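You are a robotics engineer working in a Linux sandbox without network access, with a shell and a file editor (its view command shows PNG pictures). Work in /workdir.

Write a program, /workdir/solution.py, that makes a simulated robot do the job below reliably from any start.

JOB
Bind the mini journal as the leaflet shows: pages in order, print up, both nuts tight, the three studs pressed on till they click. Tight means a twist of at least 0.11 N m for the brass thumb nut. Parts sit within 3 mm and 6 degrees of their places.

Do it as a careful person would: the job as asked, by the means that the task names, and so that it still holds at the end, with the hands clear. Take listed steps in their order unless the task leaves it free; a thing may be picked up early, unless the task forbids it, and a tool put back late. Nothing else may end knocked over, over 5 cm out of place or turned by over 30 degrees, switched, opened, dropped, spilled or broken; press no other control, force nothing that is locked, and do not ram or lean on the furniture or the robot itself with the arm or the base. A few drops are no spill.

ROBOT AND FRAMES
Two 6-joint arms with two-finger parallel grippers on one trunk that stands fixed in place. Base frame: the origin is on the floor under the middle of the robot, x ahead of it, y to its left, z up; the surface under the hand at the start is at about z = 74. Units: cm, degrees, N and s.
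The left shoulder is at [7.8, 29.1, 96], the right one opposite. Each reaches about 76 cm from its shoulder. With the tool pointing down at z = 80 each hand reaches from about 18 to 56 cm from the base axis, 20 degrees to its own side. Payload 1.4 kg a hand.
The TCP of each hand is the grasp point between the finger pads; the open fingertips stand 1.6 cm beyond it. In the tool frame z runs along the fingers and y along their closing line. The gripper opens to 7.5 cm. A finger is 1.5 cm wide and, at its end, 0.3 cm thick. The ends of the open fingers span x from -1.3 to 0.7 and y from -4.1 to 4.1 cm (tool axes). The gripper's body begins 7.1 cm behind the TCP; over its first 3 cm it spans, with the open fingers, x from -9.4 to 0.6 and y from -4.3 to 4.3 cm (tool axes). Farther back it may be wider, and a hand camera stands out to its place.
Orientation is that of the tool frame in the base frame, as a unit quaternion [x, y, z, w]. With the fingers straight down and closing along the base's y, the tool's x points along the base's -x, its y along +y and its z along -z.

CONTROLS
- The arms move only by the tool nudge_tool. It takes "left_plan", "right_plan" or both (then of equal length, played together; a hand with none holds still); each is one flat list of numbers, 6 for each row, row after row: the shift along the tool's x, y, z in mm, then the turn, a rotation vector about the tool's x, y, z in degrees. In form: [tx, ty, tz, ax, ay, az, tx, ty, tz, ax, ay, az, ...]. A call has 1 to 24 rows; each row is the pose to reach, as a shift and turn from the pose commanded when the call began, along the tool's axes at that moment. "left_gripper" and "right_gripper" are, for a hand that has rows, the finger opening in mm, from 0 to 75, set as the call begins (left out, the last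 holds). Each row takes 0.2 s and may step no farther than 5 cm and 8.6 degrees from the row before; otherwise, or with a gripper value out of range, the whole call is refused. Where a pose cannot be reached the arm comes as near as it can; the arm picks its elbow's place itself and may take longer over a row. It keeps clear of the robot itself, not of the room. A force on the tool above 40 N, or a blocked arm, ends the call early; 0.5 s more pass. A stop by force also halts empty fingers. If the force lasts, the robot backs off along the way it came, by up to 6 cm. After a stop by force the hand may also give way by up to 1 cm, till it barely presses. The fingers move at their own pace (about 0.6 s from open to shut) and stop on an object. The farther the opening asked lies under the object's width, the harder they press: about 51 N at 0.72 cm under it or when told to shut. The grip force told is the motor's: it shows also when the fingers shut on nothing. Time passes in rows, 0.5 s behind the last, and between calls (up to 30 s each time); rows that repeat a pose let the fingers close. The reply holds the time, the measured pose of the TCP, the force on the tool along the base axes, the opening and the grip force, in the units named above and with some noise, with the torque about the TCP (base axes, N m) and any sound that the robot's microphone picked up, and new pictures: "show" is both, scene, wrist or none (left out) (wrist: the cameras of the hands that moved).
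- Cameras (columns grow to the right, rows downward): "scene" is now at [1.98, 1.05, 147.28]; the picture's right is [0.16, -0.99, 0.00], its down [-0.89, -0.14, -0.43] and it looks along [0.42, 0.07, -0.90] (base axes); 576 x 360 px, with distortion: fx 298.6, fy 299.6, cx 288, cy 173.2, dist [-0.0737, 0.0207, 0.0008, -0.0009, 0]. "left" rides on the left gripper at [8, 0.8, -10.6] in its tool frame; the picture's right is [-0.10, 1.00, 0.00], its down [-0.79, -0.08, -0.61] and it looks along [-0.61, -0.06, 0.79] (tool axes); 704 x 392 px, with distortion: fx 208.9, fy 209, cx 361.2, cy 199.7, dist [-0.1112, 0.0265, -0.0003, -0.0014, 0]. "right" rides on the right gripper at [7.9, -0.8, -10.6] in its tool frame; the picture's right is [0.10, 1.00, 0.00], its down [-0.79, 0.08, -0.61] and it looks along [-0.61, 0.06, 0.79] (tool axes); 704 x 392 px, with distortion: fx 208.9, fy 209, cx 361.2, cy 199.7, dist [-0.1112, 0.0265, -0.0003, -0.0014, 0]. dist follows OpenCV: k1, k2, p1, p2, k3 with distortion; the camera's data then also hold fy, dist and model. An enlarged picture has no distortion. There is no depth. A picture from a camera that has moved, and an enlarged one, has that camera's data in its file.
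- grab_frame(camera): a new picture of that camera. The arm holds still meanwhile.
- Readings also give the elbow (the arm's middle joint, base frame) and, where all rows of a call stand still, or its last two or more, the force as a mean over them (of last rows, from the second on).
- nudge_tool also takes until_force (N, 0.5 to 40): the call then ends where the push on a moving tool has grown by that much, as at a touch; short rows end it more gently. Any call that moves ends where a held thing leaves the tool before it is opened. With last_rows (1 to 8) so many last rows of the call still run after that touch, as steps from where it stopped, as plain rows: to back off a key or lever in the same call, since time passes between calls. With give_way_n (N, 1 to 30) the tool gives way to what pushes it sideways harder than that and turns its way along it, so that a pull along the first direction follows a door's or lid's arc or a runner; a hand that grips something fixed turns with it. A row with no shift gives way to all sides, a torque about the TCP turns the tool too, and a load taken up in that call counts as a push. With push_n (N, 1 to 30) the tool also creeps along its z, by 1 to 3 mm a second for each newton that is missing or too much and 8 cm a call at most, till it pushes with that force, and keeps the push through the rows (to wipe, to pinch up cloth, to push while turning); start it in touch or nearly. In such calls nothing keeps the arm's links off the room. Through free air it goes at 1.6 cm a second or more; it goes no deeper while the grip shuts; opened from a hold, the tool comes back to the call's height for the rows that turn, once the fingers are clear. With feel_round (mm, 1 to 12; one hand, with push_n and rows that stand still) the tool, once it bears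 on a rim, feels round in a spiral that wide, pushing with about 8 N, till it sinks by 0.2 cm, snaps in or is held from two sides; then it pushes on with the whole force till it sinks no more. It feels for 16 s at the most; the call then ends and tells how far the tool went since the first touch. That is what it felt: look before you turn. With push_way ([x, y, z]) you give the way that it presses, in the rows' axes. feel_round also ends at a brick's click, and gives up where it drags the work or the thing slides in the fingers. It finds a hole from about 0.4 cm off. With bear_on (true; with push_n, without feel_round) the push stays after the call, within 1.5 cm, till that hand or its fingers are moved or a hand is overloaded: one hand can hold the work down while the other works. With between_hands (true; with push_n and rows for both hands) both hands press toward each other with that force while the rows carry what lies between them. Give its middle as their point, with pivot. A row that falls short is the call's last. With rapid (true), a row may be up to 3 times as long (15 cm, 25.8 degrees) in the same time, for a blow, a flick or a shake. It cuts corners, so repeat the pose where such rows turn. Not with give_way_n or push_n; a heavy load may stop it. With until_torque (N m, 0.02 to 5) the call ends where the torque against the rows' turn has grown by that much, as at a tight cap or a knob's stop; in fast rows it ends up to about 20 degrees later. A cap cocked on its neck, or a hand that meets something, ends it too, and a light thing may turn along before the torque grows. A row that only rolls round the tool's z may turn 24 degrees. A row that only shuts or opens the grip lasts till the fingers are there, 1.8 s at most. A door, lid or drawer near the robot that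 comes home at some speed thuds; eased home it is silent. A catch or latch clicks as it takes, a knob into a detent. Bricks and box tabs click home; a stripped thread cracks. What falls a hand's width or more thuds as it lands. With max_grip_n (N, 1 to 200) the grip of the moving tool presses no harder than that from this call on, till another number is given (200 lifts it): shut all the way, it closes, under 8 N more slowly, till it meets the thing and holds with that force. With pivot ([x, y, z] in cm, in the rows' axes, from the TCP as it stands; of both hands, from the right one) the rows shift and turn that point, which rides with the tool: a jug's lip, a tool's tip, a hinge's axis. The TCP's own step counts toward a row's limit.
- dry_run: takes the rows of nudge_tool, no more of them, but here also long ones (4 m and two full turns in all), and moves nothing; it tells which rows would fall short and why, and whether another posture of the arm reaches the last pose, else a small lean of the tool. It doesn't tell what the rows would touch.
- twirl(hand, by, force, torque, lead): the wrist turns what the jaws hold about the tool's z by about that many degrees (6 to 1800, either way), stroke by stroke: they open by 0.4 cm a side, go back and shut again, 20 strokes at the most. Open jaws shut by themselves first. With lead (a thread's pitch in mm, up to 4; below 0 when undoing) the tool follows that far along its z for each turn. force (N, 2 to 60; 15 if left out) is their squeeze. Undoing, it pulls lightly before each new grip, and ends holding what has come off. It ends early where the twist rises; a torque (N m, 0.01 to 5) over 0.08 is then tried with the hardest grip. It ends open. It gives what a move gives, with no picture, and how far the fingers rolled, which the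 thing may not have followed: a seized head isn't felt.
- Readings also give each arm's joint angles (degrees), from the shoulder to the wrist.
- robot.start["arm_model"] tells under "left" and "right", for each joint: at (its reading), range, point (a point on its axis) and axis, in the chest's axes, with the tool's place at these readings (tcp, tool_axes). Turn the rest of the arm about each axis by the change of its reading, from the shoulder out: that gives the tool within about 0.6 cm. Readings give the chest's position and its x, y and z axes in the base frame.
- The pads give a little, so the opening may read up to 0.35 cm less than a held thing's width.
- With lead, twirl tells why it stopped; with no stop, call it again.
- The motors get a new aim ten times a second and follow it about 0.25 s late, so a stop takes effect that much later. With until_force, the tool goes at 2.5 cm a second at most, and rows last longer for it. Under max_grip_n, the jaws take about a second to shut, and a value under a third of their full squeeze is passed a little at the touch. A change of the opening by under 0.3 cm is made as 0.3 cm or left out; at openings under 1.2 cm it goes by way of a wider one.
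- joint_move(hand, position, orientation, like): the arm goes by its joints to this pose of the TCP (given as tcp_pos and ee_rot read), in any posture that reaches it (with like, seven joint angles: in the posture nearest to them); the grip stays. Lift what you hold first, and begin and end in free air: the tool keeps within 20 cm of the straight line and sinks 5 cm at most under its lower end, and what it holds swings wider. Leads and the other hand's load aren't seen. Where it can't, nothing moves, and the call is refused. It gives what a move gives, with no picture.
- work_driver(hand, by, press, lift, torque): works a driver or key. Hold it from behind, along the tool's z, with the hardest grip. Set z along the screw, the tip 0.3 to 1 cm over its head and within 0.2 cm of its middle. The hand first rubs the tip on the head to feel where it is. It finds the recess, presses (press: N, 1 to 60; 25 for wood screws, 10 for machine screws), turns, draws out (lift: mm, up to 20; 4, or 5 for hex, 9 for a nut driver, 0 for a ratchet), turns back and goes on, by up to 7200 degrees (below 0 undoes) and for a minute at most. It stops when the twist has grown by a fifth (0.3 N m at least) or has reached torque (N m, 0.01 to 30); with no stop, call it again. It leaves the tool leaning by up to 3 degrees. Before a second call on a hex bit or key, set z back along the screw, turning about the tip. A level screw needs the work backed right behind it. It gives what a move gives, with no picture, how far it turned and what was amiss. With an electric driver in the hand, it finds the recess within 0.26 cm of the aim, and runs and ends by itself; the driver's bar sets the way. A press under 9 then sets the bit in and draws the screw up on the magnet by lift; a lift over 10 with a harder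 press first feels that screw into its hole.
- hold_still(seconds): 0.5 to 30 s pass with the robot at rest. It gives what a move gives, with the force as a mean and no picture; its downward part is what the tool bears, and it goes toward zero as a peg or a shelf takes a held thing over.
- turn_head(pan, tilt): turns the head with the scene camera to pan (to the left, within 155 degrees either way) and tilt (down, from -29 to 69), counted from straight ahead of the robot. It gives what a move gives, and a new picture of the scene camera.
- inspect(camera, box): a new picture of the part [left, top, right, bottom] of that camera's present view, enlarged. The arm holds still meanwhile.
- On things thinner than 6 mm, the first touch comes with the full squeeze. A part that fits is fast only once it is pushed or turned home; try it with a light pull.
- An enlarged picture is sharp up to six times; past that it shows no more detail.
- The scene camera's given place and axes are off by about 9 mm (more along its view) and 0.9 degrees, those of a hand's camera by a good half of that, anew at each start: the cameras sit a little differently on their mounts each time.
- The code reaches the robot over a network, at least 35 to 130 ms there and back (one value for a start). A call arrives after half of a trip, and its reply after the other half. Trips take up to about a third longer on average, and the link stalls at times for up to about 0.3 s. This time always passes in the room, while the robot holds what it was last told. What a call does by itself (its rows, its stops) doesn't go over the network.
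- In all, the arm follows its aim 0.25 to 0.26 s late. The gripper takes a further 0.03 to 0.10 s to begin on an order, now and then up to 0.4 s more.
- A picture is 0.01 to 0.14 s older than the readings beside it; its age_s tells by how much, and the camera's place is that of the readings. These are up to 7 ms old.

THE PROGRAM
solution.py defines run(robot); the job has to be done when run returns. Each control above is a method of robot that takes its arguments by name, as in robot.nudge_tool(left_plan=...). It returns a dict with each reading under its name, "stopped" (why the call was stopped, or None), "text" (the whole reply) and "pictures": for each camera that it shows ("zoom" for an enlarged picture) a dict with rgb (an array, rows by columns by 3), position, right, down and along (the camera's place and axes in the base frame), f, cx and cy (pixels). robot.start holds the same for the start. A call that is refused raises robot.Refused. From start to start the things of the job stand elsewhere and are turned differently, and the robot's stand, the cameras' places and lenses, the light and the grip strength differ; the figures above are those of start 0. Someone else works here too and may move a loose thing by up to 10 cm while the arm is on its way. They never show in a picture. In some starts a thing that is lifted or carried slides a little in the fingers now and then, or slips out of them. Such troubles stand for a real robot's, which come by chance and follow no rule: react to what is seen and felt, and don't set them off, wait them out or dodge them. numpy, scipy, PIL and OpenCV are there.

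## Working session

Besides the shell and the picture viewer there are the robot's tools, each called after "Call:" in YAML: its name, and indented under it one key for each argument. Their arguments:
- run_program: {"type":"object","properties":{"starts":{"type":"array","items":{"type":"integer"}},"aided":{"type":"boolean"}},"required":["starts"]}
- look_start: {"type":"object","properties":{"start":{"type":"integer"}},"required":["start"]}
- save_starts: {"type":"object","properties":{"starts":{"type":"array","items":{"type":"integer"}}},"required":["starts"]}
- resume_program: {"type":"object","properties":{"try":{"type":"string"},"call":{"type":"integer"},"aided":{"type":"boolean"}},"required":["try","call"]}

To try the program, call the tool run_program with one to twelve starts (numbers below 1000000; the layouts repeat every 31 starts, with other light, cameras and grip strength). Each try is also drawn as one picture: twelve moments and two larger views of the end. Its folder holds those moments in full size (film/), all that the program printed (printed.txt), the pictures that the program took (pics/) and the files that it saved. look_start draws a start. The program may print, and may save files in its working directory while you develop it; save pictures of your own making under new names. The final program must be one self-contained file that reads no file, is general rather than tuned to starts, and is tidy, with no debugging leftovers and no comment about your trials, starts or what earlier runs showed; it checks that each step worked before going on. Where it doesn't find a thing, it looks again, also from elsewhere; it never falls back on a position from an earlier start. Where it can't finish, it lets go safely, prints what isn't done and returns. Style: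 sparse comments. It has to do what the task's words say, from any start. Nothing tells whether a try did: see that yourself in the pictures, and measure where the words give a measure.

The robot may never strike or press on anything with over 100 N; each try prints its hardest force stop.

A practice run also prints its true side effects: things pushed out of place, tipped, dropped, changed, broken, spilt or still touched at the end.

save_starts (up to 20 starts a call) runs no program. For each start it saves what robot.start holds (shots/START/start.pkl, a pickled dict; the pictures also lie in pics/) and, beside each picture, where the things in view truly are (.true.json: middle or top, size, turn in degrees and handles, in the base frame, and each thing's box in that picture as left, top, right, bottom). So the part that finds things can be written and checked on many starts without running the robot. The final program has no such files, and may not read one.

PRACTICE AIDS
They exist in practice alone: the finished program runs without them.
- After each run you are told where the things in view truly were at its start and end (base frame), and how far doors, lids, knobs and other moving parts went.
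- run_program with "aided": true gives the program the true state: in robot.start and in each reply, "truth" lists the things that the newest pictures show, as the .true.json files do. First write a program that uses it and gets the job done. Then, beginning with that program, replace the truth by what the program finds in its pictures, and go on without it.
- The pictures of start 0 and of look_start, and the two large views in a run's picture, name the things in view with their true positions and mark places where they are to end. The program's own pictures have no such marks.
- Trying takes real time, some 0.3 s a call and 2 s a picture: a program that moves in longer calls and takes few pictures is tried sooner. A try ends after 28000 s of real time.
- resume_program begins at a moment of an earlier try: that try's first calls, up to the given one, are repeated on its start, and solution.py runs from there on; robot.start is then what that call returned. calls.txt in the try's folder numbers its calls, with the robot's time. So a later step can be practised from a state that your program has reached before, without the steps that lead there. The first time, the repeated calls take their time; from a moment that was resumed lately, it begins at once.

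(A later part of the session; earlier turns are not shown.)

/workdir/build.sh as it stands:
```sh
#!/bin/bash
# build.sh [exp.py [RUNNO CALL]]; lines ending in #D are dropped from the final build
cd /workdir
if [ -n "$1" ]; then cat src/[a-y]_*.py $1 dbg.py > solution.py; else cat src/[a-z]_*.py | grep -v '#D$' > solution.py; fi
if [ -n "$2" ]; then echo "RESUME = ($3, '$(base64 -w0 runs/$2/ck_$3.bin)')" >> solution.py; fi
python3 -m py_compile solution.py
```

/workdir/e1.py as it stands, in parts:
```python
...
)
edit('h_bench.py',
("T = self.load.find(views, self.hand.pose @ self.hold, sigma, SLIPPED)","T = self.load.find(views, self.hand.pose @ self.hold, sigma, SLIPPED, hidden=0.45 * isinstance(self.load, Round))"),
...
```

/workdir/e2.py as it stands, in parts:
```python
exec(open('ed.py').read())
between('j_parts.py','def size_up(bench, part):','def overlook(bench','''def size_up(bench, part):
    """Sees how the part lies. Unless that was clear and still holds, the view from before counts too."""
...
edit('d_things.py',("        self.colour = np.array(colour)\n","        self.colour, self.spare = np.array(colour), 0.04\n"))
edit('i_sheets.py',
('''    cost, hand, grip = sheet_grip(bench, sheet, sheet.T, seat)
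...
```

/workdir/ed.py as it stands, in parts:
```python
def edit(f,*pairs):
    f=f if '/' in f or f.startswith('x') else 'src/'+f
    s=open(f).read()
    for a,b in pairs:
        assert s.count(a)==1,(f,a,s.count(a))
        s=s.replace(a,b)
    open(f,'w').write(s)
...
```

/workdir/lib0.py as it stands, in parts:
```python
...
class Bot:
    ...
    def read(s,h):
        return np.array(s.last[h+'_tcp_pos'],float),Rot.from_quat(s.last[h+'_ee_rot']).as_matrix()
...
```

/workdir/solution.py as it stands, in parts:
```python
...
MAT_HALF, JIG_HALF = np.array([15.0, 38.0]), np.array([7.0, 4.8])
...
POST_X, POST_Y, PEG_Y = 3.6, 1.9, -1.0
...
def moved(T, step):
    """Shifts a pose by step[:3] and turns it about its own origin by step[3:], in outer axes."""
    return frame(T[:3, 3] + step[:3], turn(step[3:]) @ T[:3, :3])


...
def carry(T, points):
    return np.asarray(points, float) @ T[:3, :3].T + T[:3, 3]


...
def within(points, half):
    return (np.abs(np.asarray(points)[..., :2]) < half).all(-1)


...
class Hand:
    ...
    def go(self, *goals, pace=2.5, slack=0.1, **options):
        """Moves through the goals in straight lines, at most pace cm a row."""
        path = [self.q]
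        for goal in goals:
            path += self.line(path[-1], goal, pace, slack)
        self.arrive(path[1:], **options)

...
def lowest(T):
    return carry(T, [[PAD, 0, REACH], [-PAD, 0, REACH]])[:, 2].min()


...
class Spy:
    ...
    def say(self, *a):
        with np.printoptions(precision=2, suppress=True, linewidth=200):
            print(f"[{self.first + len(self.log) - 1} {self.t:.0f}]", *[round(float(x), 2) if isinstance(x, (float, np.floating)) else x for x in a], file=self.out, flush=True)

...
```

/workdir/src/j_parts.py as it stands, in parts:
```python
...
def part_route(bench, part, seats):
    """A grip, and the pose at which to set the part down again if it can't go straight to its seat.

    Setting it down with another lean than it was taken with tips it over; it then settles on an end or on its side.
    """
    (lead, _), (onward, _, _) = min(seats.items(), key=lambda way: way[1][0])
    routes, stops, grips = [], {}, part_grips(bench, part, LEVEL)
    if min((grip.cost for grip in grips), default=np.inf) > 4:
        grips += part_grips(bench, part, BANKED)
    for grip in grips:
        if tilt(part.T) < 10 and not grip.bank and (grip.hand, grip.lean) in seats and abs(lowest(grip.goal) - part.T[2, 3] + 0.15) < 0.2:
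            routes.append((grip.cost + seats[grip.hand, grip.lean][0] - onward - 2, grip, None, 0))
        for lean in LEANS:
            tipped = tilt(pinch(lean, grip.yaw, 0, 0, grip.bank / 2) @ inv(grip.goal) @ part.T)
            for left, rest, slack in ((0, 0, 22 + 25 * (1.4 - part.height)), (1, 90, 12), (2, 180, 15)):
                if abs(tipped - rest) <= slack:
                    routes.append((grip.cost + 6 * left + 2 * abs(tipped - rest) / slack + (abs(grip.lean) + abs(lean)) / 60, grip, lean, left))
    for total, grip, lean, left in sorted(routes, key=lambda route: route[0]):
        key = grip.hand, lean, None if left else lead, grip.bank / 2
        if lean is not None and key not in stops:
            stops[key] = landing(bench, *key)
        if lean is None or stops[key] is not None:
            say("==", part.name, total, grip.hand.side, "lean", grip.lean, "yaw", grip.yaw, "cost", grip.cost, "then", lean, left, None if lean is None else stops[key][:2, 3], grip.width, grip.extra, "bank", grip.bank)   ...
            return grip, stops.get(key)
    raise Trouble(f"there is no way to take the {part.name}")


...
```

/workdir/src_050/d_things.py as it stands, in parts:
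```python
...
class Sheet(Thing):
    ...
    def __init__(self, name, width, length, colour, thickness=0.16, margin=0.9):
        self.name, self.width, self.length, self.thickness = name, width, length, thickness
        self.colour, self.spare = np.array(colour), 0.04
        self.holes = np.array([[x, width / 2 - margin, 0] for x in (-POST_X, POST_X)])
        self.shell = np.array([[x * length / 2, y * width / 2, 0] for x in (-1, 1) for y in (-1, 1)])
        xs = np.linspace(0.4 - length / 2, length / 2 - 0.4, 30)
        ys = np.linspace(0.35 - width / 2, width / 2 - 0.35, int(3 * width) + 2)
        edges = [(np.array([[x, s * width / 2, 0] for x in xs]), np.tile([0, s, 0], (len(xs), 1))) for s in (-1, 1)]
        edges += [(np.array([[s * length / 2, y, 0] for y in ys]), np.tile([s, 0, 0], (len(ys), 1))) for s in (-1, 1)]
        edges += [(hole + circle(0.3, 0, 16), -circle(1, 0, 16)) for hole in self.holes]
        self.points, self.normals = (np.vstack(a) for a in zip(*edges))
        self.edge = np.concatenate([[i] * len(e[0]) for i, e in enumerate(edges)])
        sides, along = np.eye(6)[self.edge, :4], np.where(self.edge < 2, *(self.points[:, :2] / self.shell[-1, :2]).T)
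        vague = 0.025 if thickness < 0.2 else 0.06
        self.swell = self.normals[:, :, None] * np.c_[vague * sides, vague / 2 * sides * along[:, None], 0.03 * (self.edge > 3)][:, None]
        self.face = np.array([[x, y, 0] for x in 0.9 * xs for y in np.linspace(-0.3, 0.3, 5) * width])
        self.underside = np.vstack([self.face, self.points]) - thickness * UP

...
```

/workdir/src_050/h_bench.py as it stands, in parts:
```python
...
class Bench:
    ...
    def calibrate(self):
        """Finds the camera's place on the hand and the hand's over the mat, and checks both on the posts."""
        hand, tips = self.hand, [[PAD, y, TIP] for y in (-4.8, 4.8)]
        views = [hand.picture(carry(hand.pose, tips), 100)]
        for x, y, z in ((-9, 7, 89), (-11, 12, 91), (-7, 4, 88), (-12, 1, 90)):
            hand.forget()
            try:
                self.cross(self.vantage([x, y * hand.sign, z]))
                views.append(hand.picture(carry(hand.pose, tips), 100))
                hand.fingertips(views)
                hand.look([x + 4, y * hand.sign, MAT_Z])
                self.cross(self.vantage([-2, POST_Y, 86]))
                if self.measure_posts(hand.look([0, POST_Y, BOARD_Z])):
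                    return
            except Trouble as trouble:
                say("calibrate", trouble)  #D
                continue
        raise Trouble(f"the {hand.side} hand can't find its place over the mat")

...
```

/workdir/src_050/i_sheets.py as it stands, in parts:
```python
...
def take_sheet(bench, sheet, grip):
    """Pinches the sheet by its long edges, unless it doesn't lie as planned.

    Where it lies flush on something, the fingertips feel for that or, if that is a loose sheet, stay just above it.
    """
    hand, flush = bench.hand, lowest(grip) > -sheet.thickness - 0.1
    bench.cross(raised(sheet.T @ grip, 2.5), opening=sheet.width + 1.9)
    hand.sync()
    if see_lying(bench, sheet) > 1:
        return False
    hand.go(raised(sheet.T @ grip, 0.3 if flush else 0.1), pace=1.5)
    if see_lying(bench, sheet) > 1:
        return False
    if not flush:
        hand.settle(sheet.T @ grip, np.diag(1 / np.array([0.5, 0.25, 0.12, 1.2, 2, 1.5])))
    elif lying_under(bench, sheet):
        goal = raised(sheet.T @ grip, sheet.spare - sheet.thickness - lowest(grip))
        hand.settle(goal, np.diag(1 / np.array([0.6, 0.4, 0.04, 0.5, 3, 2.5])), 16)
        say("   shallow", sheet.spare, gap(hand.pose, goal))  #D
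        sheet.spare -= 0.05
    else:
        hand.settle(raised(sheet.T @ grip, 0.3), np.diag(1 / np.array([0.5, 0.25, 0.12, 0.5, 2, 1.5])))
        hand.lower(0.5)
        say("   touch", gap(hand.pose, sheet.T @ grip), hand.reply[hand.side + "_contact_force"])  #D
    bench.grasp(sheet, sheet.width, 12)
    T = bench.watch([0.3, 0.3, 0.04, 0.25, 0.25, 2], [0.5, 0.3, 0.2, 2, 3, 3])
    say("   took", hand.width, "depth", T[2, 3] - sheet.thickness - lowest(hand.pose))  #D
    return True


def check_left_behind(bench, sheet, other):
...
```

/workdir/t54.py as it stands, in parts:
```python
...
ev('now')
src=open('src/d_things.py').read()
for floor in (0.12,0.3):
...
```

```bash
cd /workdir && cat src/c_hand.py src/c_search.py
```

```text
JOINTS = [0, 1, 3, 4, 5, 6]
JOINT_SCATTER = np.array([0.14, 0.18, 0.18, 0.2, 0.18, 0.18])
LOOK_SCATTER = np.array([0.12] * 3 + [0.17] * 3)
LAGS = np.array([[-0.26, -1.15, -0.5, -0.38, -0.47, -0.4], [0.26, 0.85, 0.35, 0.38, 0.45, 0.4]])
LAG_SPREAD = np.array([0.2, 0.8, 0.6, 0.4, 0.35, 0.35])
JOINT_SETS = [np.array(s, bool) for s in itertools.product((0, 1), repeat=6) if any(s)]
STIFFNESS = np.array([1.4, 1.4, 1.4, 0.17, 0.17, 0.17])
TRUNK_FRONT, TRUNK_TOP = 16.5, 85.5
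BODY = np.array([*itertools.product((-9.4, -6, -3, 0.6), np.linspace(-4.5, 4.5, 7), (-7.1, -8.1, -9.1, -10.1)),
                 *[(-PAD - rise, y, REACH - rise) for rise in range(3, 9) for y in (-3, -1, 1, 3)]])
CAMERA = np.array([*itertools.product((-1.2, 0, 1.2), (-1.2, 1.2), (-2.4, -1.2, 0))])
ERROR_SIZES = np.array([2.0] * 6 + [1.0] * 3 + [0.5] * 3 + [0.6] * 3 + [1.0] * 3)


class Hand:
    """One arm. It learns its joints' friction from the readings and its true pose from the pictures."""

    def __init__(self, robot, side):
        self.robot, self.side, self.sign = robot, side, 1 if side == "left" else -1
        model = robot.start["arm_model"][side]
        chest = frame(robot.start["chest position"], np.array(robot.start["chest axes"]).T)
        self.zero = np.array(model["at"])[JOINTS]
        self.limits = np.array(model["range"])[JOINTS].T
        self.points = carry(chest, np.array(model["point"])[JOINTS])
        self.axes = unit(np.array(model["axis"])[JOINTS] @ chest[:3, :3].T)
        self.home = frame(carry(chest, model["tcp"]),
                          Rotation.from_matrix(chest[:3, :3] @ np.array(model["tool_axes"]).T).as_matrix())
        self.lens = View(robot.start["pictures"][side])
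        self.told_mount = inv(self.home) @ self.lens.told
        self.mount = self.told_mount.copy()
        self.world = np.eye(4)
        self.lag, self.snaps, self.offset = LAGS.copy(), 0, 0.1 * np.eye(3, 4)
        self.forget()
        self.hear(robot.start)
        self.aim, self.synced = self.told, False

    def forget(self):
        self.normal, self.evidence = np.diag(ERROR_SIZES ** -2), np.zeros(len(ERROR_SIZES))
        self.error, self.rest = np.zeros(len(ERROR_SIZES)), np.zeros(6)
        self.seen_at = self.learnt_at = self.grey = None

    def hear(self, reply):
        self.reply = reply
        self.q = np.array(reply[self.side + "_joint angles"])[JOINTS]
        self.told = frame(reply[self.side + "_tcp_pos"], self.chain(self.q)[0][:3, :3])
        self.width = reply[self.side + "_grip_width"]
        self.snaps += any(sound in str(reply.get("heard")) for sound in ("snap", "click"))
        return reply

    def chain(self, q):
        """The tool's pose, its Jacobian (cm and degrees per degree) and the joints' places."""
        R, t, axes, points = np.eye(3), np.zeros(3), [], []
        turns = Rotation.from_rotvec(self.axes * np.radians(q - self.zero)[:, None]).as_matrix()
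        for axis, point, Q in zip(self.axes, self.points, turns):
            axes.append(R @ axis)
            points.append(R @ point + t)
            t, R = R @ (point - Q @ point) + t, R @ Q
        T, axes, points = frame(t, R) @ self.home, np.array(axes), np.array(points)
        return T, np.vstack([np.radians(np.cross(axes, T[:3, 3] - points)).T, axes.T]), points

    def error_terms(self, q):
        T, J, points = self.chain(q)
        out = unit((T[:3, 3] - points[0]) * [1, 1, 0])
        sag = J[:, 1:4] * ((T[:3, 3] - points[1:4]) @ out) / 40
        swing = np.vstack([np.radians(np.cross(np.eye(3), T[:3, 3] - points[1])).T, np.eye(3)])
        return T, J, np.hstack([J, np.eye(6)[:, :3], swing, np.vstack([np.zeros((3, 3)), T[:3, :3]]), sag])

    def true_at(self, q, told=None):
        """The true pose in the world at these joint readings, and the Jacobian in the world's axes."""
        T, J, terms = self.error_terms(q)
        error = terms @ self.error
        if self.seen_at is not None:
            error = error + self.rest * np.exp(-(norm(T[:3, 3] - self.seen_at[:3, 3]) / 20) ** 2)
        return self.world @ moved(T if told is None else told, error), np.kron(np.eye(2), self.world[:3, :3]) @ J

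    @property
    def pose(self):
        return self.true_at(self.q, self.told)[0]

    @property
    def shoulder(self):
        return carry(self.world, self.points[0])

    @property
    def body(self):
        """Points on the gripper's body and camera, in the tool's frame."""
        return np.vstack([BODY, carry(self.mount, CAMERA)])

    def trunk_lift(self, T):
        """How far a pose has to be raised to pass well clear of the robot's trunk."""
        x, _, z = carry(inv(self.world) @ T, self.body).T
        return max((TRUNK_TOP + 3.5 - 3 * np.maximum(x - TRUNK_FRONT - 1, 0) - z).max(), 0)

    def trunk_room(self, told):
        """How far the gripper stays from the trunk at a pose in the base frame."""
        return norm(np.maximum(carry(told, self.body)[:, ::2] - [TRUNK_FRONT, TRUNK_TOP], 0), axis=1).min()

    def sees(self, T, point):
        """Whether the camera looks past the trunk at a point."""
        eye, point = carry(inv(self.world), [carry(T, self.mount[:3, 3]), point])
        return np.interp(TRUNK_TOP, [point[2], eye[2]], [point[0], eye[0]]) > TRUNK_FRONT + 0.8

    def bearing(self, point):
        return heading(np.asarray(point)[:2] - self.shoulder[:2])

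    def nearest(self, goal, q=None, margin=1.0, bend=5.0):
        """The joint readings that come nearest to a true pose, and by how much they miss it."""
        low, high = self.limits[0] + margin, self.limits[1] - margin
        low[2] = bend
        if q is None:
            swing = heading(carry(inv(self.world), goal[:3, 3]) - self.points[0])
            roll = (heading((inv(self.world) @ goal)[:2, 1]) - 90 - swing + 180) % 360 - 180
            q = np.clip([swing * self.axes[0, 2], 50, 60, 60, 90, roll * self.axes[5, 2]], low, high)
        weight = np.array([1, 1, 1, 0.35, 0.35, 0.35])
        for _ in range(30):
            T, J = self.true_at(q)
            miss, J = weight * gap(goal, T), weight[:, None] * J
            if norm(miss) < 0.004:
                break
            J = J * ~np.where(J.T @ miss < 0, q <= low, q >= high)
            step = np.linalg.solve(J.T @ J + 2e-5 * np.eye(6), J.T @ miss)
            q, before = np.clip(q + step * min(1, 25 / max(np.abs(step).max(), 1e-9)), low, high), q
            if np.abs(q - before).max() < 0.005:
                break
        return q, norm(miss)

    def elbow(self, goal, margin=4.0):
        """How far the elbow is bent at a pose, 0 where it is out of reach."""
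        if norm(goal[:2, 3] - self.shoulder[:2]) > 73 or self.sign * (self.shoulder[1] - goal[1, 3]) > 47:
            return 0
        if self.trunk_room(inv(self.world) @ goal) < 0.5 or norm(carry(goal, self.body)[:, :2] - self.shoulder[:2], axis=1).min() < 9:
            return 0
        q, miss = self.nearest(goal, margin=margin)
        return q[2] if miss < 0.02 and q[2] < 150 and self.trunk_room(self.chain(q)[0]) > 0.6 else 0

    def send(self, aims, opening=None, **options):
        if opening is not None:
            options[self.side + "_gripper"] = float(np.clip(10 * opening, 0, 75))
        rows = [self.aim]
        for T in aims:
            start, step = rows[-1], gap(T, rows[-1])
            count = int(max(norm(step[:3]) / 4.8, norm(step[3:]) / 8.3)) + 1
            rows += [moved(start, step * k / count) for k in range(1, count + 1)]
        for first in range(1, len(rows), 24):
            steps = [inv(self.aim) @ T for T in rows[first:first + 24]]
            plan = [float(v) for S in steps for v in (*10 * S[:3, 3], *angles(S[:3, :3]))]
            reply = self.hear(self.robot.nudge_tool(**{self.side + "_plan": plan}, **options))
            self.aim = self.aim @ steps[-1]
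            if reply["stopped"] or "out of reach" in reply["text"]:
                self.aim, self.synced = self.told, False
                break
        return reply

    def follow(self, path, learn=True, **options):
        """Leads the joints along path, each ahead of it by its friction's dead band.

        The give-way mode tracks most closely. The last row puts each joint in the middle of its
        band, where it doesn't creep.
        """
        aims, way, since, start = [], np.zeros(6), self.q, self.q
        for q in path:
            going = np.abs(q - since) > 0.04
            way, since = np.where(going, np.sign(q - since), way), np.where(going, q, since)
            aims.append(self.chain(q + self.lag.mean(0) + way * np.ptp(self.lag, axis=0) / 2)[0])
        self.send(aims + [aims[-1], self.chain(q + self.lag.mean(0))[0]], give_way_n=30, **options)
        if self.reply["stopped"] or "out of reach" in self.reply["text"]:
            raise Trouble(f"the {self.side} hand was stopped: {self.reply['stopped'] or 'out of reach'}")
        for j in np.nonzero((np.abs(q - start) > 0.1) & (way == np.sign(q - start)) & self.synced & learn)[0]:
            change = 0.25 * np.clip(q[j] - self.q[j], -0.5, 0.5)
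            if abs(self.q[j] - start[j]) < 0.05:
                change = way[j] * max(abs(change), 0.08)
            self.lag[int(way[j] > 0), j] += change
        self.lag = np.clip(self.lag, LAGS - LAG_SPREAD, LAGS + LAG_SPREAD)

    def line(self, q, goal, pace, slack=0.1):
        at = self.true_at(q)[0]
        step, path = gap(goal, at), []
        count = int(np.ceil(max(norm(step[:3]) / pace, norm(step[3:]) / 7.6, 1e-6)))
        for share in np.arange(1, count + 1) / count:
            q, miss = self.nearest(moved(at, share * step), q)
            if miss > slack:
                raise Trouble(f"the {self.side} hand can't get there")
            path.append(q)
        return path

    def arrive(self, path, **options):
        before = path[-2] if len(path) > 1 else self.q
        self.follow(path[:-1] + [0.35 * before + 0.65 * path[-1], path[-1]], **{"learn": len(path) < 7, **options})

    def go(self, *goals, pace=2.5, slack=0.1, **options):
        """Moves through the goals in straight lines, at most pace cm a row."""
        path = [self.q]
        for goal in goals:
            path += self.line(path[-1], goal, pace, slack)
        self.arrive(path[1:], **options)

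    def travel(self, goal, lift, **options):
        """Rises, crosses by the joints and comes down to goal; lift tells how far a pose has to be raised."""
        path = self.line(self.q, raised(self.pose, lift(self.pose)), 1.5, 9)
        over = self.nearest(raised(goal, lift(goal)))[0]
        count = int(np.max(np.abs(over - path[-1]) / [3.5, 4, 6, 6, 6, 6])) + 2
        for q in np.linspace(path[-1], over, count)[1:]:
            T = self.true_at(q)[0]
            path.append(self.nearest(raised(T, lift(T)), q)[0])
        self.arrive(path + self.line(path[-1], goal, 2.0, 9), **options)

    def dip_way(self):
        """The step of the tool for each cm that the shoulder alone lowers it, and the shoulder's turn."""
        column = self.true_at(self.q)[1][:, 1]
        return column / -column[2], np.eye(6)[1] / -column[2]

    def dip(self, by):
        """Lowers the tool by the shoulder alone, so that the other joints stay stuck where they are."""
        self.follow([self.q + self.dip_way()[1] * d for d in np.linspace(0, by, int(abs(by) / 0.25) + 2)[1:]], False)

    def lower(self, by):
        """Dips till the tool has sunk by that much, or is held up by a few newtons."""
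        goal, behind = self.pose[2, 3] - by, 0
        for _ in range(3):
            aim = goal - min(0.7 * behind, 0.4)
            self.dip(self.pose[2, 3] - aim)
            behind = self.pose[2, 3] - aim
            if self.pose[2, 3] < goal + 0.12:
                break

    def bear(self, q, point, forces):
        """Presses straight down at point with these forces in turn, by winding the joints' springs from q."""
        T, J = self.true_at(q)
        give = (np.degrees(J[:3].T @ -UP) + J[3:].T @ np.cross(point - T[:3, 3], -UP)) / 100 / STIFFNESS
        return self.send([self.chain(q + self.lag.mean(0) + give * force)[0] for force in forces], give_way_n=30)

    def settle(self, goal, measure, tries=12):
        """Corrects, with as few joints as will do, till measure @ (what is left of the way) is under 1."""
        for _ in range(tries):
            T, J = self.true_at(self.q, self.told)
            miss, J = measure @ gap(goal, T), measure @ J
            if norm(miss) < 1:
                return True
            best, least = None, np.inf
            for use in JOINT_SETS:
                step = np.zeros(6)
                step[use] = np.linalg.solve(J[:, use].T @ J[:, use] + 0.05 * np.eye(use.sum()), J[:, use].T @ miss)
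                cost = norm(miss - J @ step) ** 2 + 0.5 * norm(J[:, use] * JOINT_SCATTER[use]) ** 2
                if cost < least:
                    best, least = step, cost
            self.follow([self.q + best])
        return False

    def sync(self, goal=None):
        """A joint move in free air to a pose as read, after which the commanded pose is known exactly."""
        goal = self.told if goal is None else goal
        try:
            self.hear(self.robot.joint_move(hand=self.side, position=goal[:3, 3].tolist(),
                                            orientation=Rotation.from_matrix(goal[:3, :3]).as_quat().tolist(),
                                            like=np.insert(self.q, 2, 0).tolist()))
        except self.robot.Refused:
            return False
        self.aim, self.synced = goal, True
        return True

    def grip(self, opening, force=None):
        self.send([self.aim], opening=opening, **({"max_grip_n": force} if force else {}))
        return self.width

    def picture(self, points, width):
        """An enlarged picture around points, at least width pixels of the camera's view wide."""
        uv = np.clip(self.lens.project(np.atleast_2d(points), self.pose @ self.mount), 0, self.lens.size)
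        shape = self.lens.size / self.lens.size[0]
        half = shape * min(max(width, 1.15 * (np.ptp(uv, axis=0) / shape).max()), 520) / 2
        middle = np.clip((uv.min(0) + uv.max(0)) / 2, half, self.lens.size - half)
        box = [int(round(v)) for v in (*(middle - half), *(middle + half))]
        view = View(self.robot.inspect(camera=self.side, box=box)["pictures"]["zoom"])
        self.catch_up(view.told @ inv(self.told_mount))
        view.T, view.grey = self.pose @ self.mount, self.grey
        return view

    def catch_up(self, told):
        """The arm may have crept since its reading. A picture tells its pose anew, but for a fixed offset that is learnt."""
        lever = np.eye(3) - told[:3, :3] @ self.home[:3, :3].T
        self.offset += lever.T @ np.c_[lever, told[:3, 3] - self.reply[self.side + "_tcp_pos"]]
        self.told = frame(told[:3, 3] - lever @ np.linalg.solve(self.offset[:, :3], self.offset[:, 3]), told[:3, :3])

    def look(self, points, width=380):
        """A picture whose pose, and with it the hand's, is taken from the mat's grid. A surprising one is taken again."""
        for _ in range(2):
            view = self.picture(points, width)
            away = 99 if self.seen_at is None else norm(gap(self.told, self.seen_at) * [1, 1, 1, 0.3, 0.3, 0.3])
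            try:
                locate(view, *((0.3, 1.0) if away < 6 else (0.6, 2.0) if away < 99 else (1.6, 4.0)))
            except Trouble:
                if self.seen_at is None:
                    raise
                view.grey, view.support = self.grey, 0
                return view
            if self.seen_at is None or norm(gap(view.T @ inv(self.mount), self.pose) * [1, 1, 1, 0.5, 0.5, 0.5]) < 1.0:
                break
        self.grey = view.grey
        self.learn(gap(inv(self.world) @ view.T @ inv(self.mount), self.told))
        return view

    def learn(self, error):
        """Takes in how far the tool is off its reading here. What goes against all that is known counts less."""
        terms = self.error_terms(self.q)[2]
        if self.learnt_at is None or norm(gap(self.told, self.learnt_at) * [1, 1, 1, 0.3, 0.3, 0.3]) > 3:
            news = error - terms @ self.error
            surprise = news @ np.linalg.solve(terms @ np.linalg.solve(self.normal, terms.T) + np.diag(LOOK_SCATTER ** 2), news)
            weighted = terms.T / LOOK_SCATTER ** 2 / max(surprise / 20, 1)
            self.normal, self.evidence = self.normal + weighted @ terms, self.evidence + weighted @ error
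            self.error, self.learnt_at = np.linalg.solve(self.normal, self.evidence), self.told
        self.rest, self.seen_at = error - terms @ self.error, self.told

    def fingertips(self, views):
        """Finds the camera's true place on the gripper from the open fingertips, dark in all the views."""
        view, half = views[0], self.width / 2 + 0.1
        light = cv2.GaussianBlur(np.max([v.rgb.max(2) for v in views], 0), (0, 0), 1.2)
        rays = []
        for sign in (-1, 1):
            tip, root = view.project([[0.6, sign * half, TIP], [-0.3, sign * (half + 0.2), -1.5]], self.told_mount)
            way = unit(root - tip)
            s, t = np.arange(-110.0, 130), np.arange(-90.0, 91)
            pixels = tip + s[:, None, None] * way + t[None, :, None] * np.array([way[1], -way[0]])
            patch = np.where(view.inside(pixels, 0), view.sample(pixels, light), np.nan)
            dark, bright = np.nanpercentile(patch[-40:], 25), np.nanpercentile(patch[:90], 50)
            mask = (patch < dark + 0.5 * min(bright - dark, dark + 30)).astype(np.uint8)
            mask = cv2.morphologyEx(mask, cv2.MORPH_OPEN, np.ones((3, 3), np.uint8))
            labels = cv2.connectedComponents(mask)[1]
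            rows, columns = np.nonzero(labels == np.bincount(labels.ravel(), minlength=2)[1:].argmax() + 1)
            if bright < 1.4 * dark or len(rows) < 1500 or (rows < rows.min() + 12).sum() > 330:
                raise Trouble("a fingertip doesn't show")
            apex = pixels[rows.min(), 0] + columns[rows < rows.min() + 4].mean() * np.array([way[1], -way[0]])
            rays.append(view.ray(apex, self.told_mount))
        both = np.c_[-rays[0], rays[1]]
        depth = np.linalg.lstsq(both, [0, 2 * half, 0], rcond=None)[0]
        place = np.array([0.6, 0, TIP]) - (rays[0] * depth[0] + rays[1] * depth[1]) / 2
        if norm(both @ depth - [0, 2 * half, 0]) > 0.25 or norm(place - self.told_mount[:3, 3]) > 3:
            raise Trouble("the fingertips don't fit the camera")
        self.mount = frame(place, self.told_mount[:3, :3])


BENCH = np.array([[-20.0, -46.0], [30.0, 46.0]])


def lattice(low, high, step):
    xs, ys = (np.arange(a, b + step / 2, step) for a, b in zip(low, high))
    return xs, ys, np.stack(np.meshgrid(xs, ys, indexing="ij"), -1)


def at_level(spots, z):
    return np.concatenate([spots, np.full((*spots.shape[:-1], 1), z)], -1)


def find_mat(view):
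    """The world frame in the base frame: a grey mat on a lighter table, the dark jig and its light board in the middle."""
    spots = lattice(-MAT_HALF - 3, MAT_HALF + 3, 0.5)[2]
    mat = within(spots, MAT_HALF - 0.5) & ~within(spots, JIG_HALF + [3, 1])
    regions = [~within(spots, MAT_HALF + 1), mat, mat & within(spots, [15, 9]),
               within(spots, JIG_HALF) & ~within(spots, [9, 3.6]), within(spots, [5, 2.5])]
    xs, ys, _ = lattice([5, -75], [90, 75], 0.5)
    best, world = 0.01, None
    for yaw in range(-12, 13, 2):
        R = frame([0, 0, 0], turn([0, 0, yaw]))
        view.T = inv(R) @ view.told
        plan = view.plan(MAT_Z + 1, xs, ys) + 1
        light, tinted = plan.mean(-1), plan.min(-1) < 0.7 * plan.max(-1)
        for grey in np.geomspace(50, 160, 8):
            same = (np.abs(np.log(light / grey)) < 0.22) & ~tinted
            kinds = [light > 1.25 * grey, same, same, light < 0.8 * grey, light > 1.15 * grey]
            score = np.prod([0.05 + cv2.matchTemplate(kind.astype(np.float32), (region / region.sum()).astype(np.float32), cv2.TM_CCORR)
                             for kind, region in zip(kinds, regions)], axis=0)
            i, j = np.unravel_index(score.argmax(), score.shape)
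            if score[i, j] > best:
                best, world = score[i, j], R @ frame([xs[i] - spots[0, 0, 0], ys[j] - spots[0, 0, 1], 0])
    if world is None:
        raise Trouble("the mat doesn't show")
    return world


class Leaflet:
    """It stands behind the mat and leans back. Its frame lies in the middle of its foot, x pointing behind it."""

    half, rise = 21.0, np.array([0.47, 0, 0.88])
    shell = np.array([half, 30])

    def __init__(self, view):
        xs, ys, spots = lattice([10, -48], [40, 48], 0.25)
        light = np.log(view.plan(TABLE_Z, xs, ys).mean(-1) + 5)
        dark = cv2.morphologyEx(light, cv2.MORPH_BLACKHAT, np.ones((7, 7), np.uint8))
        dark = np.clip((dark - 0.03) / 0.08, 0, 1) * (spots[..., 0] > MAT_HALF[0] + 0.7)
        near, best = lattice([-10, -27], [10, 27], 0.25)[2], -np.inf
        for yaw in range(-18, 19):
            x, y = np.moveaxis(near @ turn([0, 0, yaw])[:2, :2], -1, 0)
            foot, face = ((np.abs(y) < self.half) & (x > -0.3) & (x < depth) for depth in (0.3, 6))
            around = (np.abs(y) < self.half + 4) & (x > -2) & (x < 3) & ((x < -0.5) | (np.abs(y) > self.half + 0.7 + x / 4))
            score = cv2.filter2D(dark, -1, foot / foot.sum() + face / face.sum() - 2.5 * around / around.sum(), borderType=cv2.BORDER_CONSTANT)
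            i, j = np.unravel_index(score.argmax(), score.shape)
            if score[i, j] > best:
                best, self.T = score[i, j], frame([xs[i], ys[j], TABLE_Z], turn([0, 0, yaw]))
        self.T = max((self.T @ frame([0, y, 0]) for y in np.arange(-5, 5.1, 0.25)), key=lambda T: self.sides_show(view, T))

    def sides_show(self, view, T):
        """How well its two sides at that pose part plain table from the card and its frame."""
        across = np.outer([-1, 1], self.half + np.array([-1.0, -0.3, 0.7, 1.4, 2.1]))[..., None] * [0, 1, 0]
        seen = np.log(view.sample(view.project(carry(T, across[:, :, None] + np.outer(range(1, 13), self.rise)))) + 5)
        steps = np.minimum(norm(np.median(np.diff(seen, axis=1), axis=2), axis=2), 0.15)
        return (steps @ [0.5, 1, -1, -1]).sum()

    def top_at(self, points, margin=0.0, ramp=99.0):
        x, y, _ = np.moveaxis(carry(inv(self.T), points), -1, 0)
        height = np.minimum((x + margin) * self.rise[2] / self.rise[0], 28) - ramp * np.maximum(np.abs(y) - self.half - margin, 0)
        return (TABLE_Z + height) * (height > 0)
```

```bash
cd /workdir && sed -n '150,156p;196,206p' runs/050_start265/dbg.txt | cut -c1-220; grep -E "^ *(216|217|218) " runs/050_start265/calls.txt | cut -c1-600; cat src/b_view.py
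```

```text
[214 302]    touch [-0.1   0.01 -0.06  0.17  0.28 -0.05] [1.3, -1.3, 1.2]
[216 304]    watch [ 0.26 -1.12 79.38] slip [-0.21 -0.02  0.   -0.09  0.05 -0.09] 0.96 77
[216 304]    took 5.47 depth 0.06
[217 306] TROUBLE the left hand was stopped: stopped in row 3 (left hand): the held thing left the tool; the commanded pose is now the measured one
[225 316]    found [ 0.15 -1.07 79.36] [ 0.12 -0.06  0.  ] [1.63, 1.63, 1.63, 1.63] 0.94 [([42.6, 7.4, 79.3], -90.0, 0)]
[225 316] == orange page 1.4 left lean 0.0 [0.  0.  1.6] None
[228 321]    lying [ 0.15 -1.07 79.35] [0.23 0.04 0.06] 0.99 93
[307 423]    lying [-0.26 -1.27 79.36] [-0.33 -0.27  0.15] 0.99 95
[307 423]    flat -0.04 0.99
[309 425]    lying [-0.26 -1.27 79.35] [-0.02 -0.05  0.2 ] 0.95 76
[309 425]    flat -0.05 0.96
[313 431]    touch [-0.28 -0.14 -0.08  0.36  0.49 -0.41] [0.3, 0.1, 0.3]
[315 433]    watch [-0.27 -1.17 79.39] slip [-0.07 -0.01 -0.01  0.17  0.13 -0.08] 0.99 75
[315 433]    took 5.47 depth 0.08
[317 438]    watch [ 0.01  0.07 82.92] slip [ 0.   -0.   -0.    0.08  0.01 -0.  ] 0.97 86
[317 438]    line [ 7.   -2.87 -0.82  7.   -3.06  0.42 -3.62 -0.14 -0.16 -0.01] 72.9
[319 440]    watch [ 0.13  0.02 81.66] slip [-0.    0.   -0.01  0.12  0.05 -0.03] 0.95 82
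[319 440]    line [ 0.96  0.03 -0.11  0.96  0.01  0.07  0.16 -0.04 -0.1  -0.  ] 74.8
216 304.6 s inspect
217 305.9 s nudge_tool
218 307.4 s nudge_tool


class View:
    """A picture with its lens and its pose: told is as the robot gives it, T in the world."""

    def __init__(self, picture):
        self.rgb = picture["rgb"].astype(np.float32)
        self.f = np.array([picture["f"], picture.get("fy", picture["f"])])
        self.c = np.array([picture["cx"], picture["cy"]]) - 0.5
        self.dist = np.array(picture.get("dist", np.zeros(5)), float)
        axes = np.array([picture["right"], picture["down"], picture["along"]]).T
        self.told = frame(picture["position"], Rotation.from_matrix(axes).as_matrix())
        self.T = self.told
        self.size = np.array(self.rgb.shape[1::-1])
        self.grey, self.support = None, 0

    def bend(self, xy):
        k1, k2, p1, p2 = self.dist[:4]
        x, y = xy[..., 0], xy[..., 1]
        r = x * x + y * y
        g = 1 + k1 * r + k2 * r * r
        return np.stack([x * g + 2 * p1 * x * y + p2 * (r + 2 * x * x),
                         y * g + p1 * (r + 2 * y * y) + 2 * p2 * x * y], -1)

    def project(self, points, T=None):
        T = self.T if T is None else T
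        local = (np.asarray(points, float) - T[:3, 3]) @ T[:3, :3]
        xy = np.clip(local[..., :2] / np.maximum(local[..., 2:], 1e-2), -20, 20)
        return (self.bend(xy) if self.dist.any() else xy) * self.f + self.c

    def ray(self, pixels, T=None):
        T = self.T if T is None else T
        xy = bent = (np.asarray(pixels, float) - self.c) / self.f
        for _ in range(25 if self.dist.any() else 0):
            xy = xy + 0.8 * (bent - self.bend(xy))
        return np.concatenate([xy, np.ones_like(xy[..., :1])], -1) @ T[:3, :3].T

    def on_level(self, pixels, z, T=None):
        T = self.T if T is None else T
        d = self.ray(pixels, T)
        return T[:3, 3] + d * (z - T[2, 3]) / np.minimum(d[..., 2:], -1e-3)

    def through(self, points, z):
        """Where the lines of sight through points meet the level z."""
        eye = self.T[:3, 3]
        return eye + (points - eye) * (z - eye[2]) / (points[..., 2:] - eye[2])

    def inside(self, pixels, margin=3):
        return ((pixels > margin) & (pixels < self.size - 1 - margin)).all(-1)

    def sample(self, pixels, image=None):
        image = self.rgb if image is None else image
        uv = np.clip(pixels, -9, 9999).astype(np.float32).reshape(len(pixels), -1, 2)
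        out = cv2.remap(image, uv[..., 0], uv[..., 1], cv2.INTER_LINEAR)
        return out.reshape(pixels.shape[:-1] + image.shape[2:])

    def plan(self, z, xs, ys):
        """The level z seen from above: rows along xs, columns along ys."""
        X, Y = np.meshgrid(xs, ys, indexing="ij")
        return self.sample(self.project(np.stack([X, Y, np.full_like(X, z)], -1)))


def grid_pieces():
    middles = [(x, y, MAT_Z, 0) for x in range(-14, 15, 2) for y in range(-35, 36, 2)]
    middles += [(x, y, MAT_Z, 1) for y in range(-36, 37, 2) for x in range(-13, 14, 2)]
    middles = np.array(middles)
    return middles[:, :3], middles[:, 3].astype(int)


GRID_MIDDLES, GRID_AXES = grid_pieces()


def grid_marks(view, span):
    """Finds pieces of grid line within span of where they are expected.

    Gives their pixels, the world axis across each, their contrast and pixels per cm across them.
    """
    uv = view.project(GRID_MIDDLES)
    across, along = np.eye(3)[GRID_AXES], np.eye(3)[1 - GRID_AXES]
    way, side = (10 * (view.project(GRID_MIDDLES + 0.1 * step) - uv) for step in (along, across))
    scale = np.abs(way[:, 0] * side[:, 1] - way[:, 1] * side[:, 0]) / (norm(way, axis=1) + 1e-9)
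    depth = unit(GRID_MIDDLES - view.T[:3, 3]) @ view.T[:3, 2]
    keep = view.inside(uv) & (depth > 0.5) & (scale > 4.5) & (norm(way, axis=1) > 3)
    if keep.sum() < 8:
        raise Trouble("the mat is out of view")
    middles, axes, across, along, scale = (a[keep] for a in (GRID_MIDDLES, GRID_AXES, across, along, scale))
    blur = np.maximum(0.9 / scale, 0.035)
    count = 61 if span > 0.6 else 31
    t = np.linspace(-1, 1, count) * (span + 2.5 * blur)[:, None]
    s = np.linspace(-0.85, 0.85, 18)
    patch = view.sample(view.project(middles[:, None, None] + t[:, :, None, None] * across[:, None, None]
                                     + s[None, None, :, None] * along[:, None, None]))
    light = np.log(patch.mean(-1) + 3)
    tint = np.log(patch.mean(2) + 3)
    tint -= tint.mean(-1, keepdims=True)
    level = light.mean((1, 2))
    plain = np.ptp(cv2.blur(light.reshape(-1, 18), (3, 1)).reshape(light.shape), axis=(1, 2)) < 0.65
    plain &= level > np.log(0.55 * (np.median(view.rgb[::8, ::8]) if view.grey is None else view.grey.mean()))
    if view.grey is not None:
        plain &= np.ptp(tint.mean(1) - np.log(view.grey + 3), axis=1) < 0.25
    u = (t[:, :, None] - t[:, None, :]) / blur[:, None, None]
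    bell = np.exp(-u * u / 2)
    bell /= bell.sum(2, keepdims=True)
    hat = bell * ((bell * u * u).sum(2, keepdims=True) - u * u)
    ridge = (hat * light.mean(2)[:, None, :]).sum(2)
    ridge[np.abs(t) > span] = -1
    rows, i = np.arange(len(t)), np.clip(ridge.argmax(1), 1, count - 2)
    before, peak, after = ridge[rows, i - 1], ridge[rows, i], ridge[rows, i + 1]
    step = np.abs((bell * u * light.mean(2)[:, None, :]).sum(2)[rows, i] - ((bell * u).sum(2) * level[:, None])[rows, i])
    good = plain & (before > -1) & (after > -1) & (peak > 0.006) & (step < 0.6 * peak + 0.014)
    if good.sum() < 4:
        raise Trouble("the mat's grid doesn't show")
    good &= np.abs(tint - np.median(tint[good].mean(1), 0)).max((1, 2)) < 0.08
    good &= np.abs(level - np.median(level[good] if good.any() else level)) < 0.5
    if good.sum() < 4:
        raise Trouble("the mat's grid doesn't show")
    view.grey = np.median(patch[good].mean((1, 2)), 0)
    offset = t[rows, i] + 0.5 * (before - after) / np.minimum(before - 2 * peak + after, -1e-9) * (t[:, 1] - t[:, 0])
    pixels = view.project(middles + offset[:, None] * across)
    return pixels[good], axes[good], peak[good], scale[good]


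def grid_misses(view, marks, T):
    spot = view.on_level(marks[0], MAT_Z, T)[np.arange(len(marks[1])), marks[1]]
    return spot - GRID * np.round(spot / GRID), spot


def grid_fit(view, marks, T, prior, sigma, noise, use=None):
    _, axes, contrast, scale = marks
    miss, spot = grid_misses(view, marks, T)
    use = np.ones(len(axes), bool) if use is None else use
    lines, rays, rows = (spot - miss)[use], view.ray(marks[0][use], np.eye(4)), np.arange(use.sum())
    weight = (np.sqrt(np.minimum(contrast / 0.04, 1)) / np.maximum(noise, np.maximum(0.3 / scale, 0.009)))[use]

    def misses(step):
        C = moved(T, step)
        d = rays @ C[:3, :3].T
        return weight * ((C[:3, 3] + d * (MAT_Z - C[2, 3]) / np.minimum(d[:, 2:], -1e-3))[rows, axes[use]] - lines)

    for _ in range(2):
        T = moved(T, best_step(misses, 1.0, gap(T, prior), sigma))
    return T


def grid_lock(view, marks, seed, sigma):
    """Locks onto the grid in a patch about seed and grows the patch."""
    spots = view.on_level(marks[0], MAT_Z)
    reach = norm(spots - seed, axis=1)
    miss, _ = grid_misses(view, marks, view.T)
    shift = np.zeros(6)
    for axis in (0, 1):
        weight = np.minimum(marks[2], 0.04) * np.exp(-(reach / 4) ** 2) * (marks[1] == axis)
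        shift[axis] = -np.angle((weight * np.exp(2j * np.pi * miss / GRID)).sum()) * GRID / (2 * np.pi)
    T = start = moved(view.T, shift)
    for radius in (4.5, 7, 10, 15, 25, 99):
        T = grid_fit(view, marks, T, start, sigma, 0.1, reach < radius)
    return T, (np.abs(grid_misses(view, marks, T)[0]) < 0.15).sum()


def bold_line_votes(view, marks, axis):
    """Every fifth line is bolder: the evidence for each of the five ways the lock may lie."""
    miss, spot = grid_misses(view, marks, view.T)
    use = (np.abs(miss) < 0.03 + 0.6 / marks[3]) & (marks[1] == axis)
    index, strength = np.round(spot[use] / GRID).astype(int), np.log(marks[2][use])
    places = view.on_level(marks[0][use], MAT_Z)
    beside = (norm(places[:, None] - places[None], axis=2) < 4.7) & (index[:, None] != index[None])
    excess = np.array([s - np.median(strength[b]) if b.sum() > 1 else np.nan for s, b in zip(strength, beside)])
    votes = np.zeros(5)
    for line in np.unique(index):
        values = excess[(index == line) & ~np.isnan(excess)]
        if len(values):
            votes[line % 5] += min(len(values), 5) * (np.clip(np.median(values), 0, 0.8) - 0.35)
    return votes


def bold_line_shift(view, marks, prior, doubt):
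    off, shift = (prior - view.T) @ [0, 0, 1.2 * (prior[2, 3] - MAT_Z), 1], np.zeros(6)
    for axis in (0, 1):
        votes = bold_line_votes(view, marks, axis)
        shift[axis] = GRID * max(range(-2, 3), key=lambda k: votes[-k % 5]
                                 - 1.5 * np.log1p(((k * GRID - off[axis]) / (doubt + 0.5)) ** 2))
    return shift


def grid_guess(view, sigma):
    """The best of a few locks that start where the grid shows richest."""
    marks = grid_marks(view, 1.0)
    spots = view.on_level(marks[0], MAT_Z)
    near = np.exp(-(norm(spots[:, None] - spots[None], axis=2) / 4) ** 2) * np.minimum(marks[2], 0.04)
    rich = np.minimum(near @ (marks[1] == 0), near @ (marks[1] == 1))
    best, most = view.T, 0
    for _ in range(4):
        seed = spots[rich.argmax()]
        rich[norm(spots - seed, axis=1) < 5] = 0
        T, count = grid_lock(view, marks, seed, sigma)
        if count > most:
            best, most = T, count
        if most > 0.8 * len(spots):
            break
    return best


def locate(view, doubt=0.5, tilt=2.0):
    """Sets view.T from the mat's grid; it is off by about doubt (cm) and tilt (degrees) before."""
    prior, sigma = view.T, np.r_[[doubt] * 3, [tilt] * 3]
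    found = []
    for search in (False, True):
        view.T = prior
        try:
            if search:
                view.T = grid_guess(view, sigma + [0.5, 0.5, 0.5, 0, 0, 0])
            for span, noise in ((0.45, 0.1), (0.25, 0.03)):
                marks = grid_marks(view, span)
                view.T = grid_fit(view, marks, view.T, view.T if search else prior, sigma, noise)
            view.T = moved(view.T, bold_line_shift(view, marks, prior, doubt))
            marks = grid_marks(view, 0.16)
        except Trouble:
            continue
        view.T = grid_fit(view, marks, view.T, view.T, sigma, 0.0)
        good = np.abs(grid_misses(view, marks, view.T)[0]) < 0.015 + 0.4 / marks[3]
        support = min((good & (marks[1] == axis)).sum() for axis in (0, 1))
        strain = norm(gap(view.T, prior) / sigma)
        if support + good.sum() / 5 >= 6 and good.mean() > 0.7 and strain < 9:
            found.append((good.sum() - strain ** 2, max(support, 5), view.T))
            if doubt < 1 and support >= 12 and good.mean() > 0.9 and strain < 2:
                break
    if not found:
        view.T = prior
        raise Trouble("the mat's grid doesn't fit the picture")
    _, view.support, view.T = max(found, key=lambda f: f[0])
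    return view
```

```bash
cd /workdir && python3 - <<'EOF'
exec(open('ed.py').read())
edit('i_sheets.py',('''    say("   took", hand.width, "depth", T[2, 3] - sheet.thickness - lowest(hand.pose))  #D
''','''    say("   took", hand.width, "depth", T[2, 3] - sheet.thickness - lowest(hand.pose))  #D
    if within(T[:3, 3], JIG_HALF) and carry(T, sheet.shell)[:, 1].max() < POST_Y:
        hand.go(moved(hand.pose, np.r_[0, -0.5, 0.2, 0, 0, 0]), pace=0.7, slack=9)
'''),('''stay just above it.
    """''','''stay just above it.
    Beside the posts it is drawn clear of their ledges.
    """'''))
EOF
./build.sh && grep -n "say(\|mark(\|truth\|traceback\|#D\|open(\|pickle\|print(" solution.py; wc solution.py; python3 -m pyflakes solution.py 2>&1 | head; grep -n "#" solution.py | head; python3 - <<'EOF'
import ast,re
src=open('/workdir/solution.py').read()
t=ast.parse(src)
names=[n.name for n in ast.walk(t) if isinstance(n,(ast.FunctionDef,ast.ClassDef))]
for n in t.body:
    if isinstance(n,ast.Assign):
        names+=[x.id for x in ast.walk(n.targets[0]) if isinstance(x,ast.Name)]
for n in set(names):
    if len(re.findall(r'\b'+n+r'\b',src))<2: print('unused',n)
attrs={x.attr for x in ast.walk(t) if isinstance(x,ast.Attribute) and isinstance(x.ctx,ast.Store)}
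loads={x.attr for x in ast.walk(t) if isinstance(x,ast.Attribute) and isinstance(x.ctx,ast.Load)}
print('attrs never read',attrs-loads)
for f in ast.walk(t):
    if isinstance(f,ast.FunctionDef):
        st={x.id for x in ast.walk(f) if isinstance(x,ast.Name) and isinstance(x.ctx,ast.Store)}|{a.arg for a in f.args.args}
        ld={x.id for x in ast.walk(f) if isinstance(x,ast.Name) and isinstance(x.ctx,ast.Load)}
        if st-ld-{'_','self'}: print(f.name,st-ld-{'_','self'})
import builtins
defined={x.id for x in ast.walk(t) if isinstance(x,ast.Name) and isinstance(x.ctx,ast.Store)}|set(names)|{a.arg for x in ast.walk(t) if isinstance(x,ast.arguments) for a in x.args+x.kwonlyargs+[y for y in (x.vararg,x.kwarg) if y]}|{'np','cv2','itertools','functools','contextlib','collections','Rotation','trouble'}
print('undefined',{x.id for x in ast.walk(t) if isinstance(x,ast.Name)}-defined-set(dir(builtins)))
print(max(len(l) for l in src.splitlines()))
EOF
```

```text
2108:    print(f"Not done: {', '.join(left)} ({bench.trouble})." if left else "The journal is bound.")
  2118  14071 107356 solution.py
python3.13: No module named pyflakes
attrs never read {'length'}
part_route {'total'}
marks {'fine'}
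undefined set()
144
```

```bash
cd /workdir && python3 - <<'EOF'
exec(open('ed.py').read())
edit('d_things.py',('self.name, self.width, self.length, self.thickness = name, width, length, thickness','self.name, self.width, self.thickness = name, width, thickness'))
edit('j_parts.py',('for total, grip, lean, left in sorted(routes','for _, grip, lean, left in sorted(routes'),('say("==", part.name, total, grip','say("==", part.name, _, grip'))
edit('h_bench.py',('''            except Trouble as trouble:
                say("calibrate", trouble)  #D''','''            except Trouble:
                say("calibrate", traceback.format_exc(0))  #D'''))
EOF
grep -n "\.length" src/* dbg.py tl.py; ./build.sh && cp -r src src_051 && cp solution.py final_051.py
```

```text
(no output)
```

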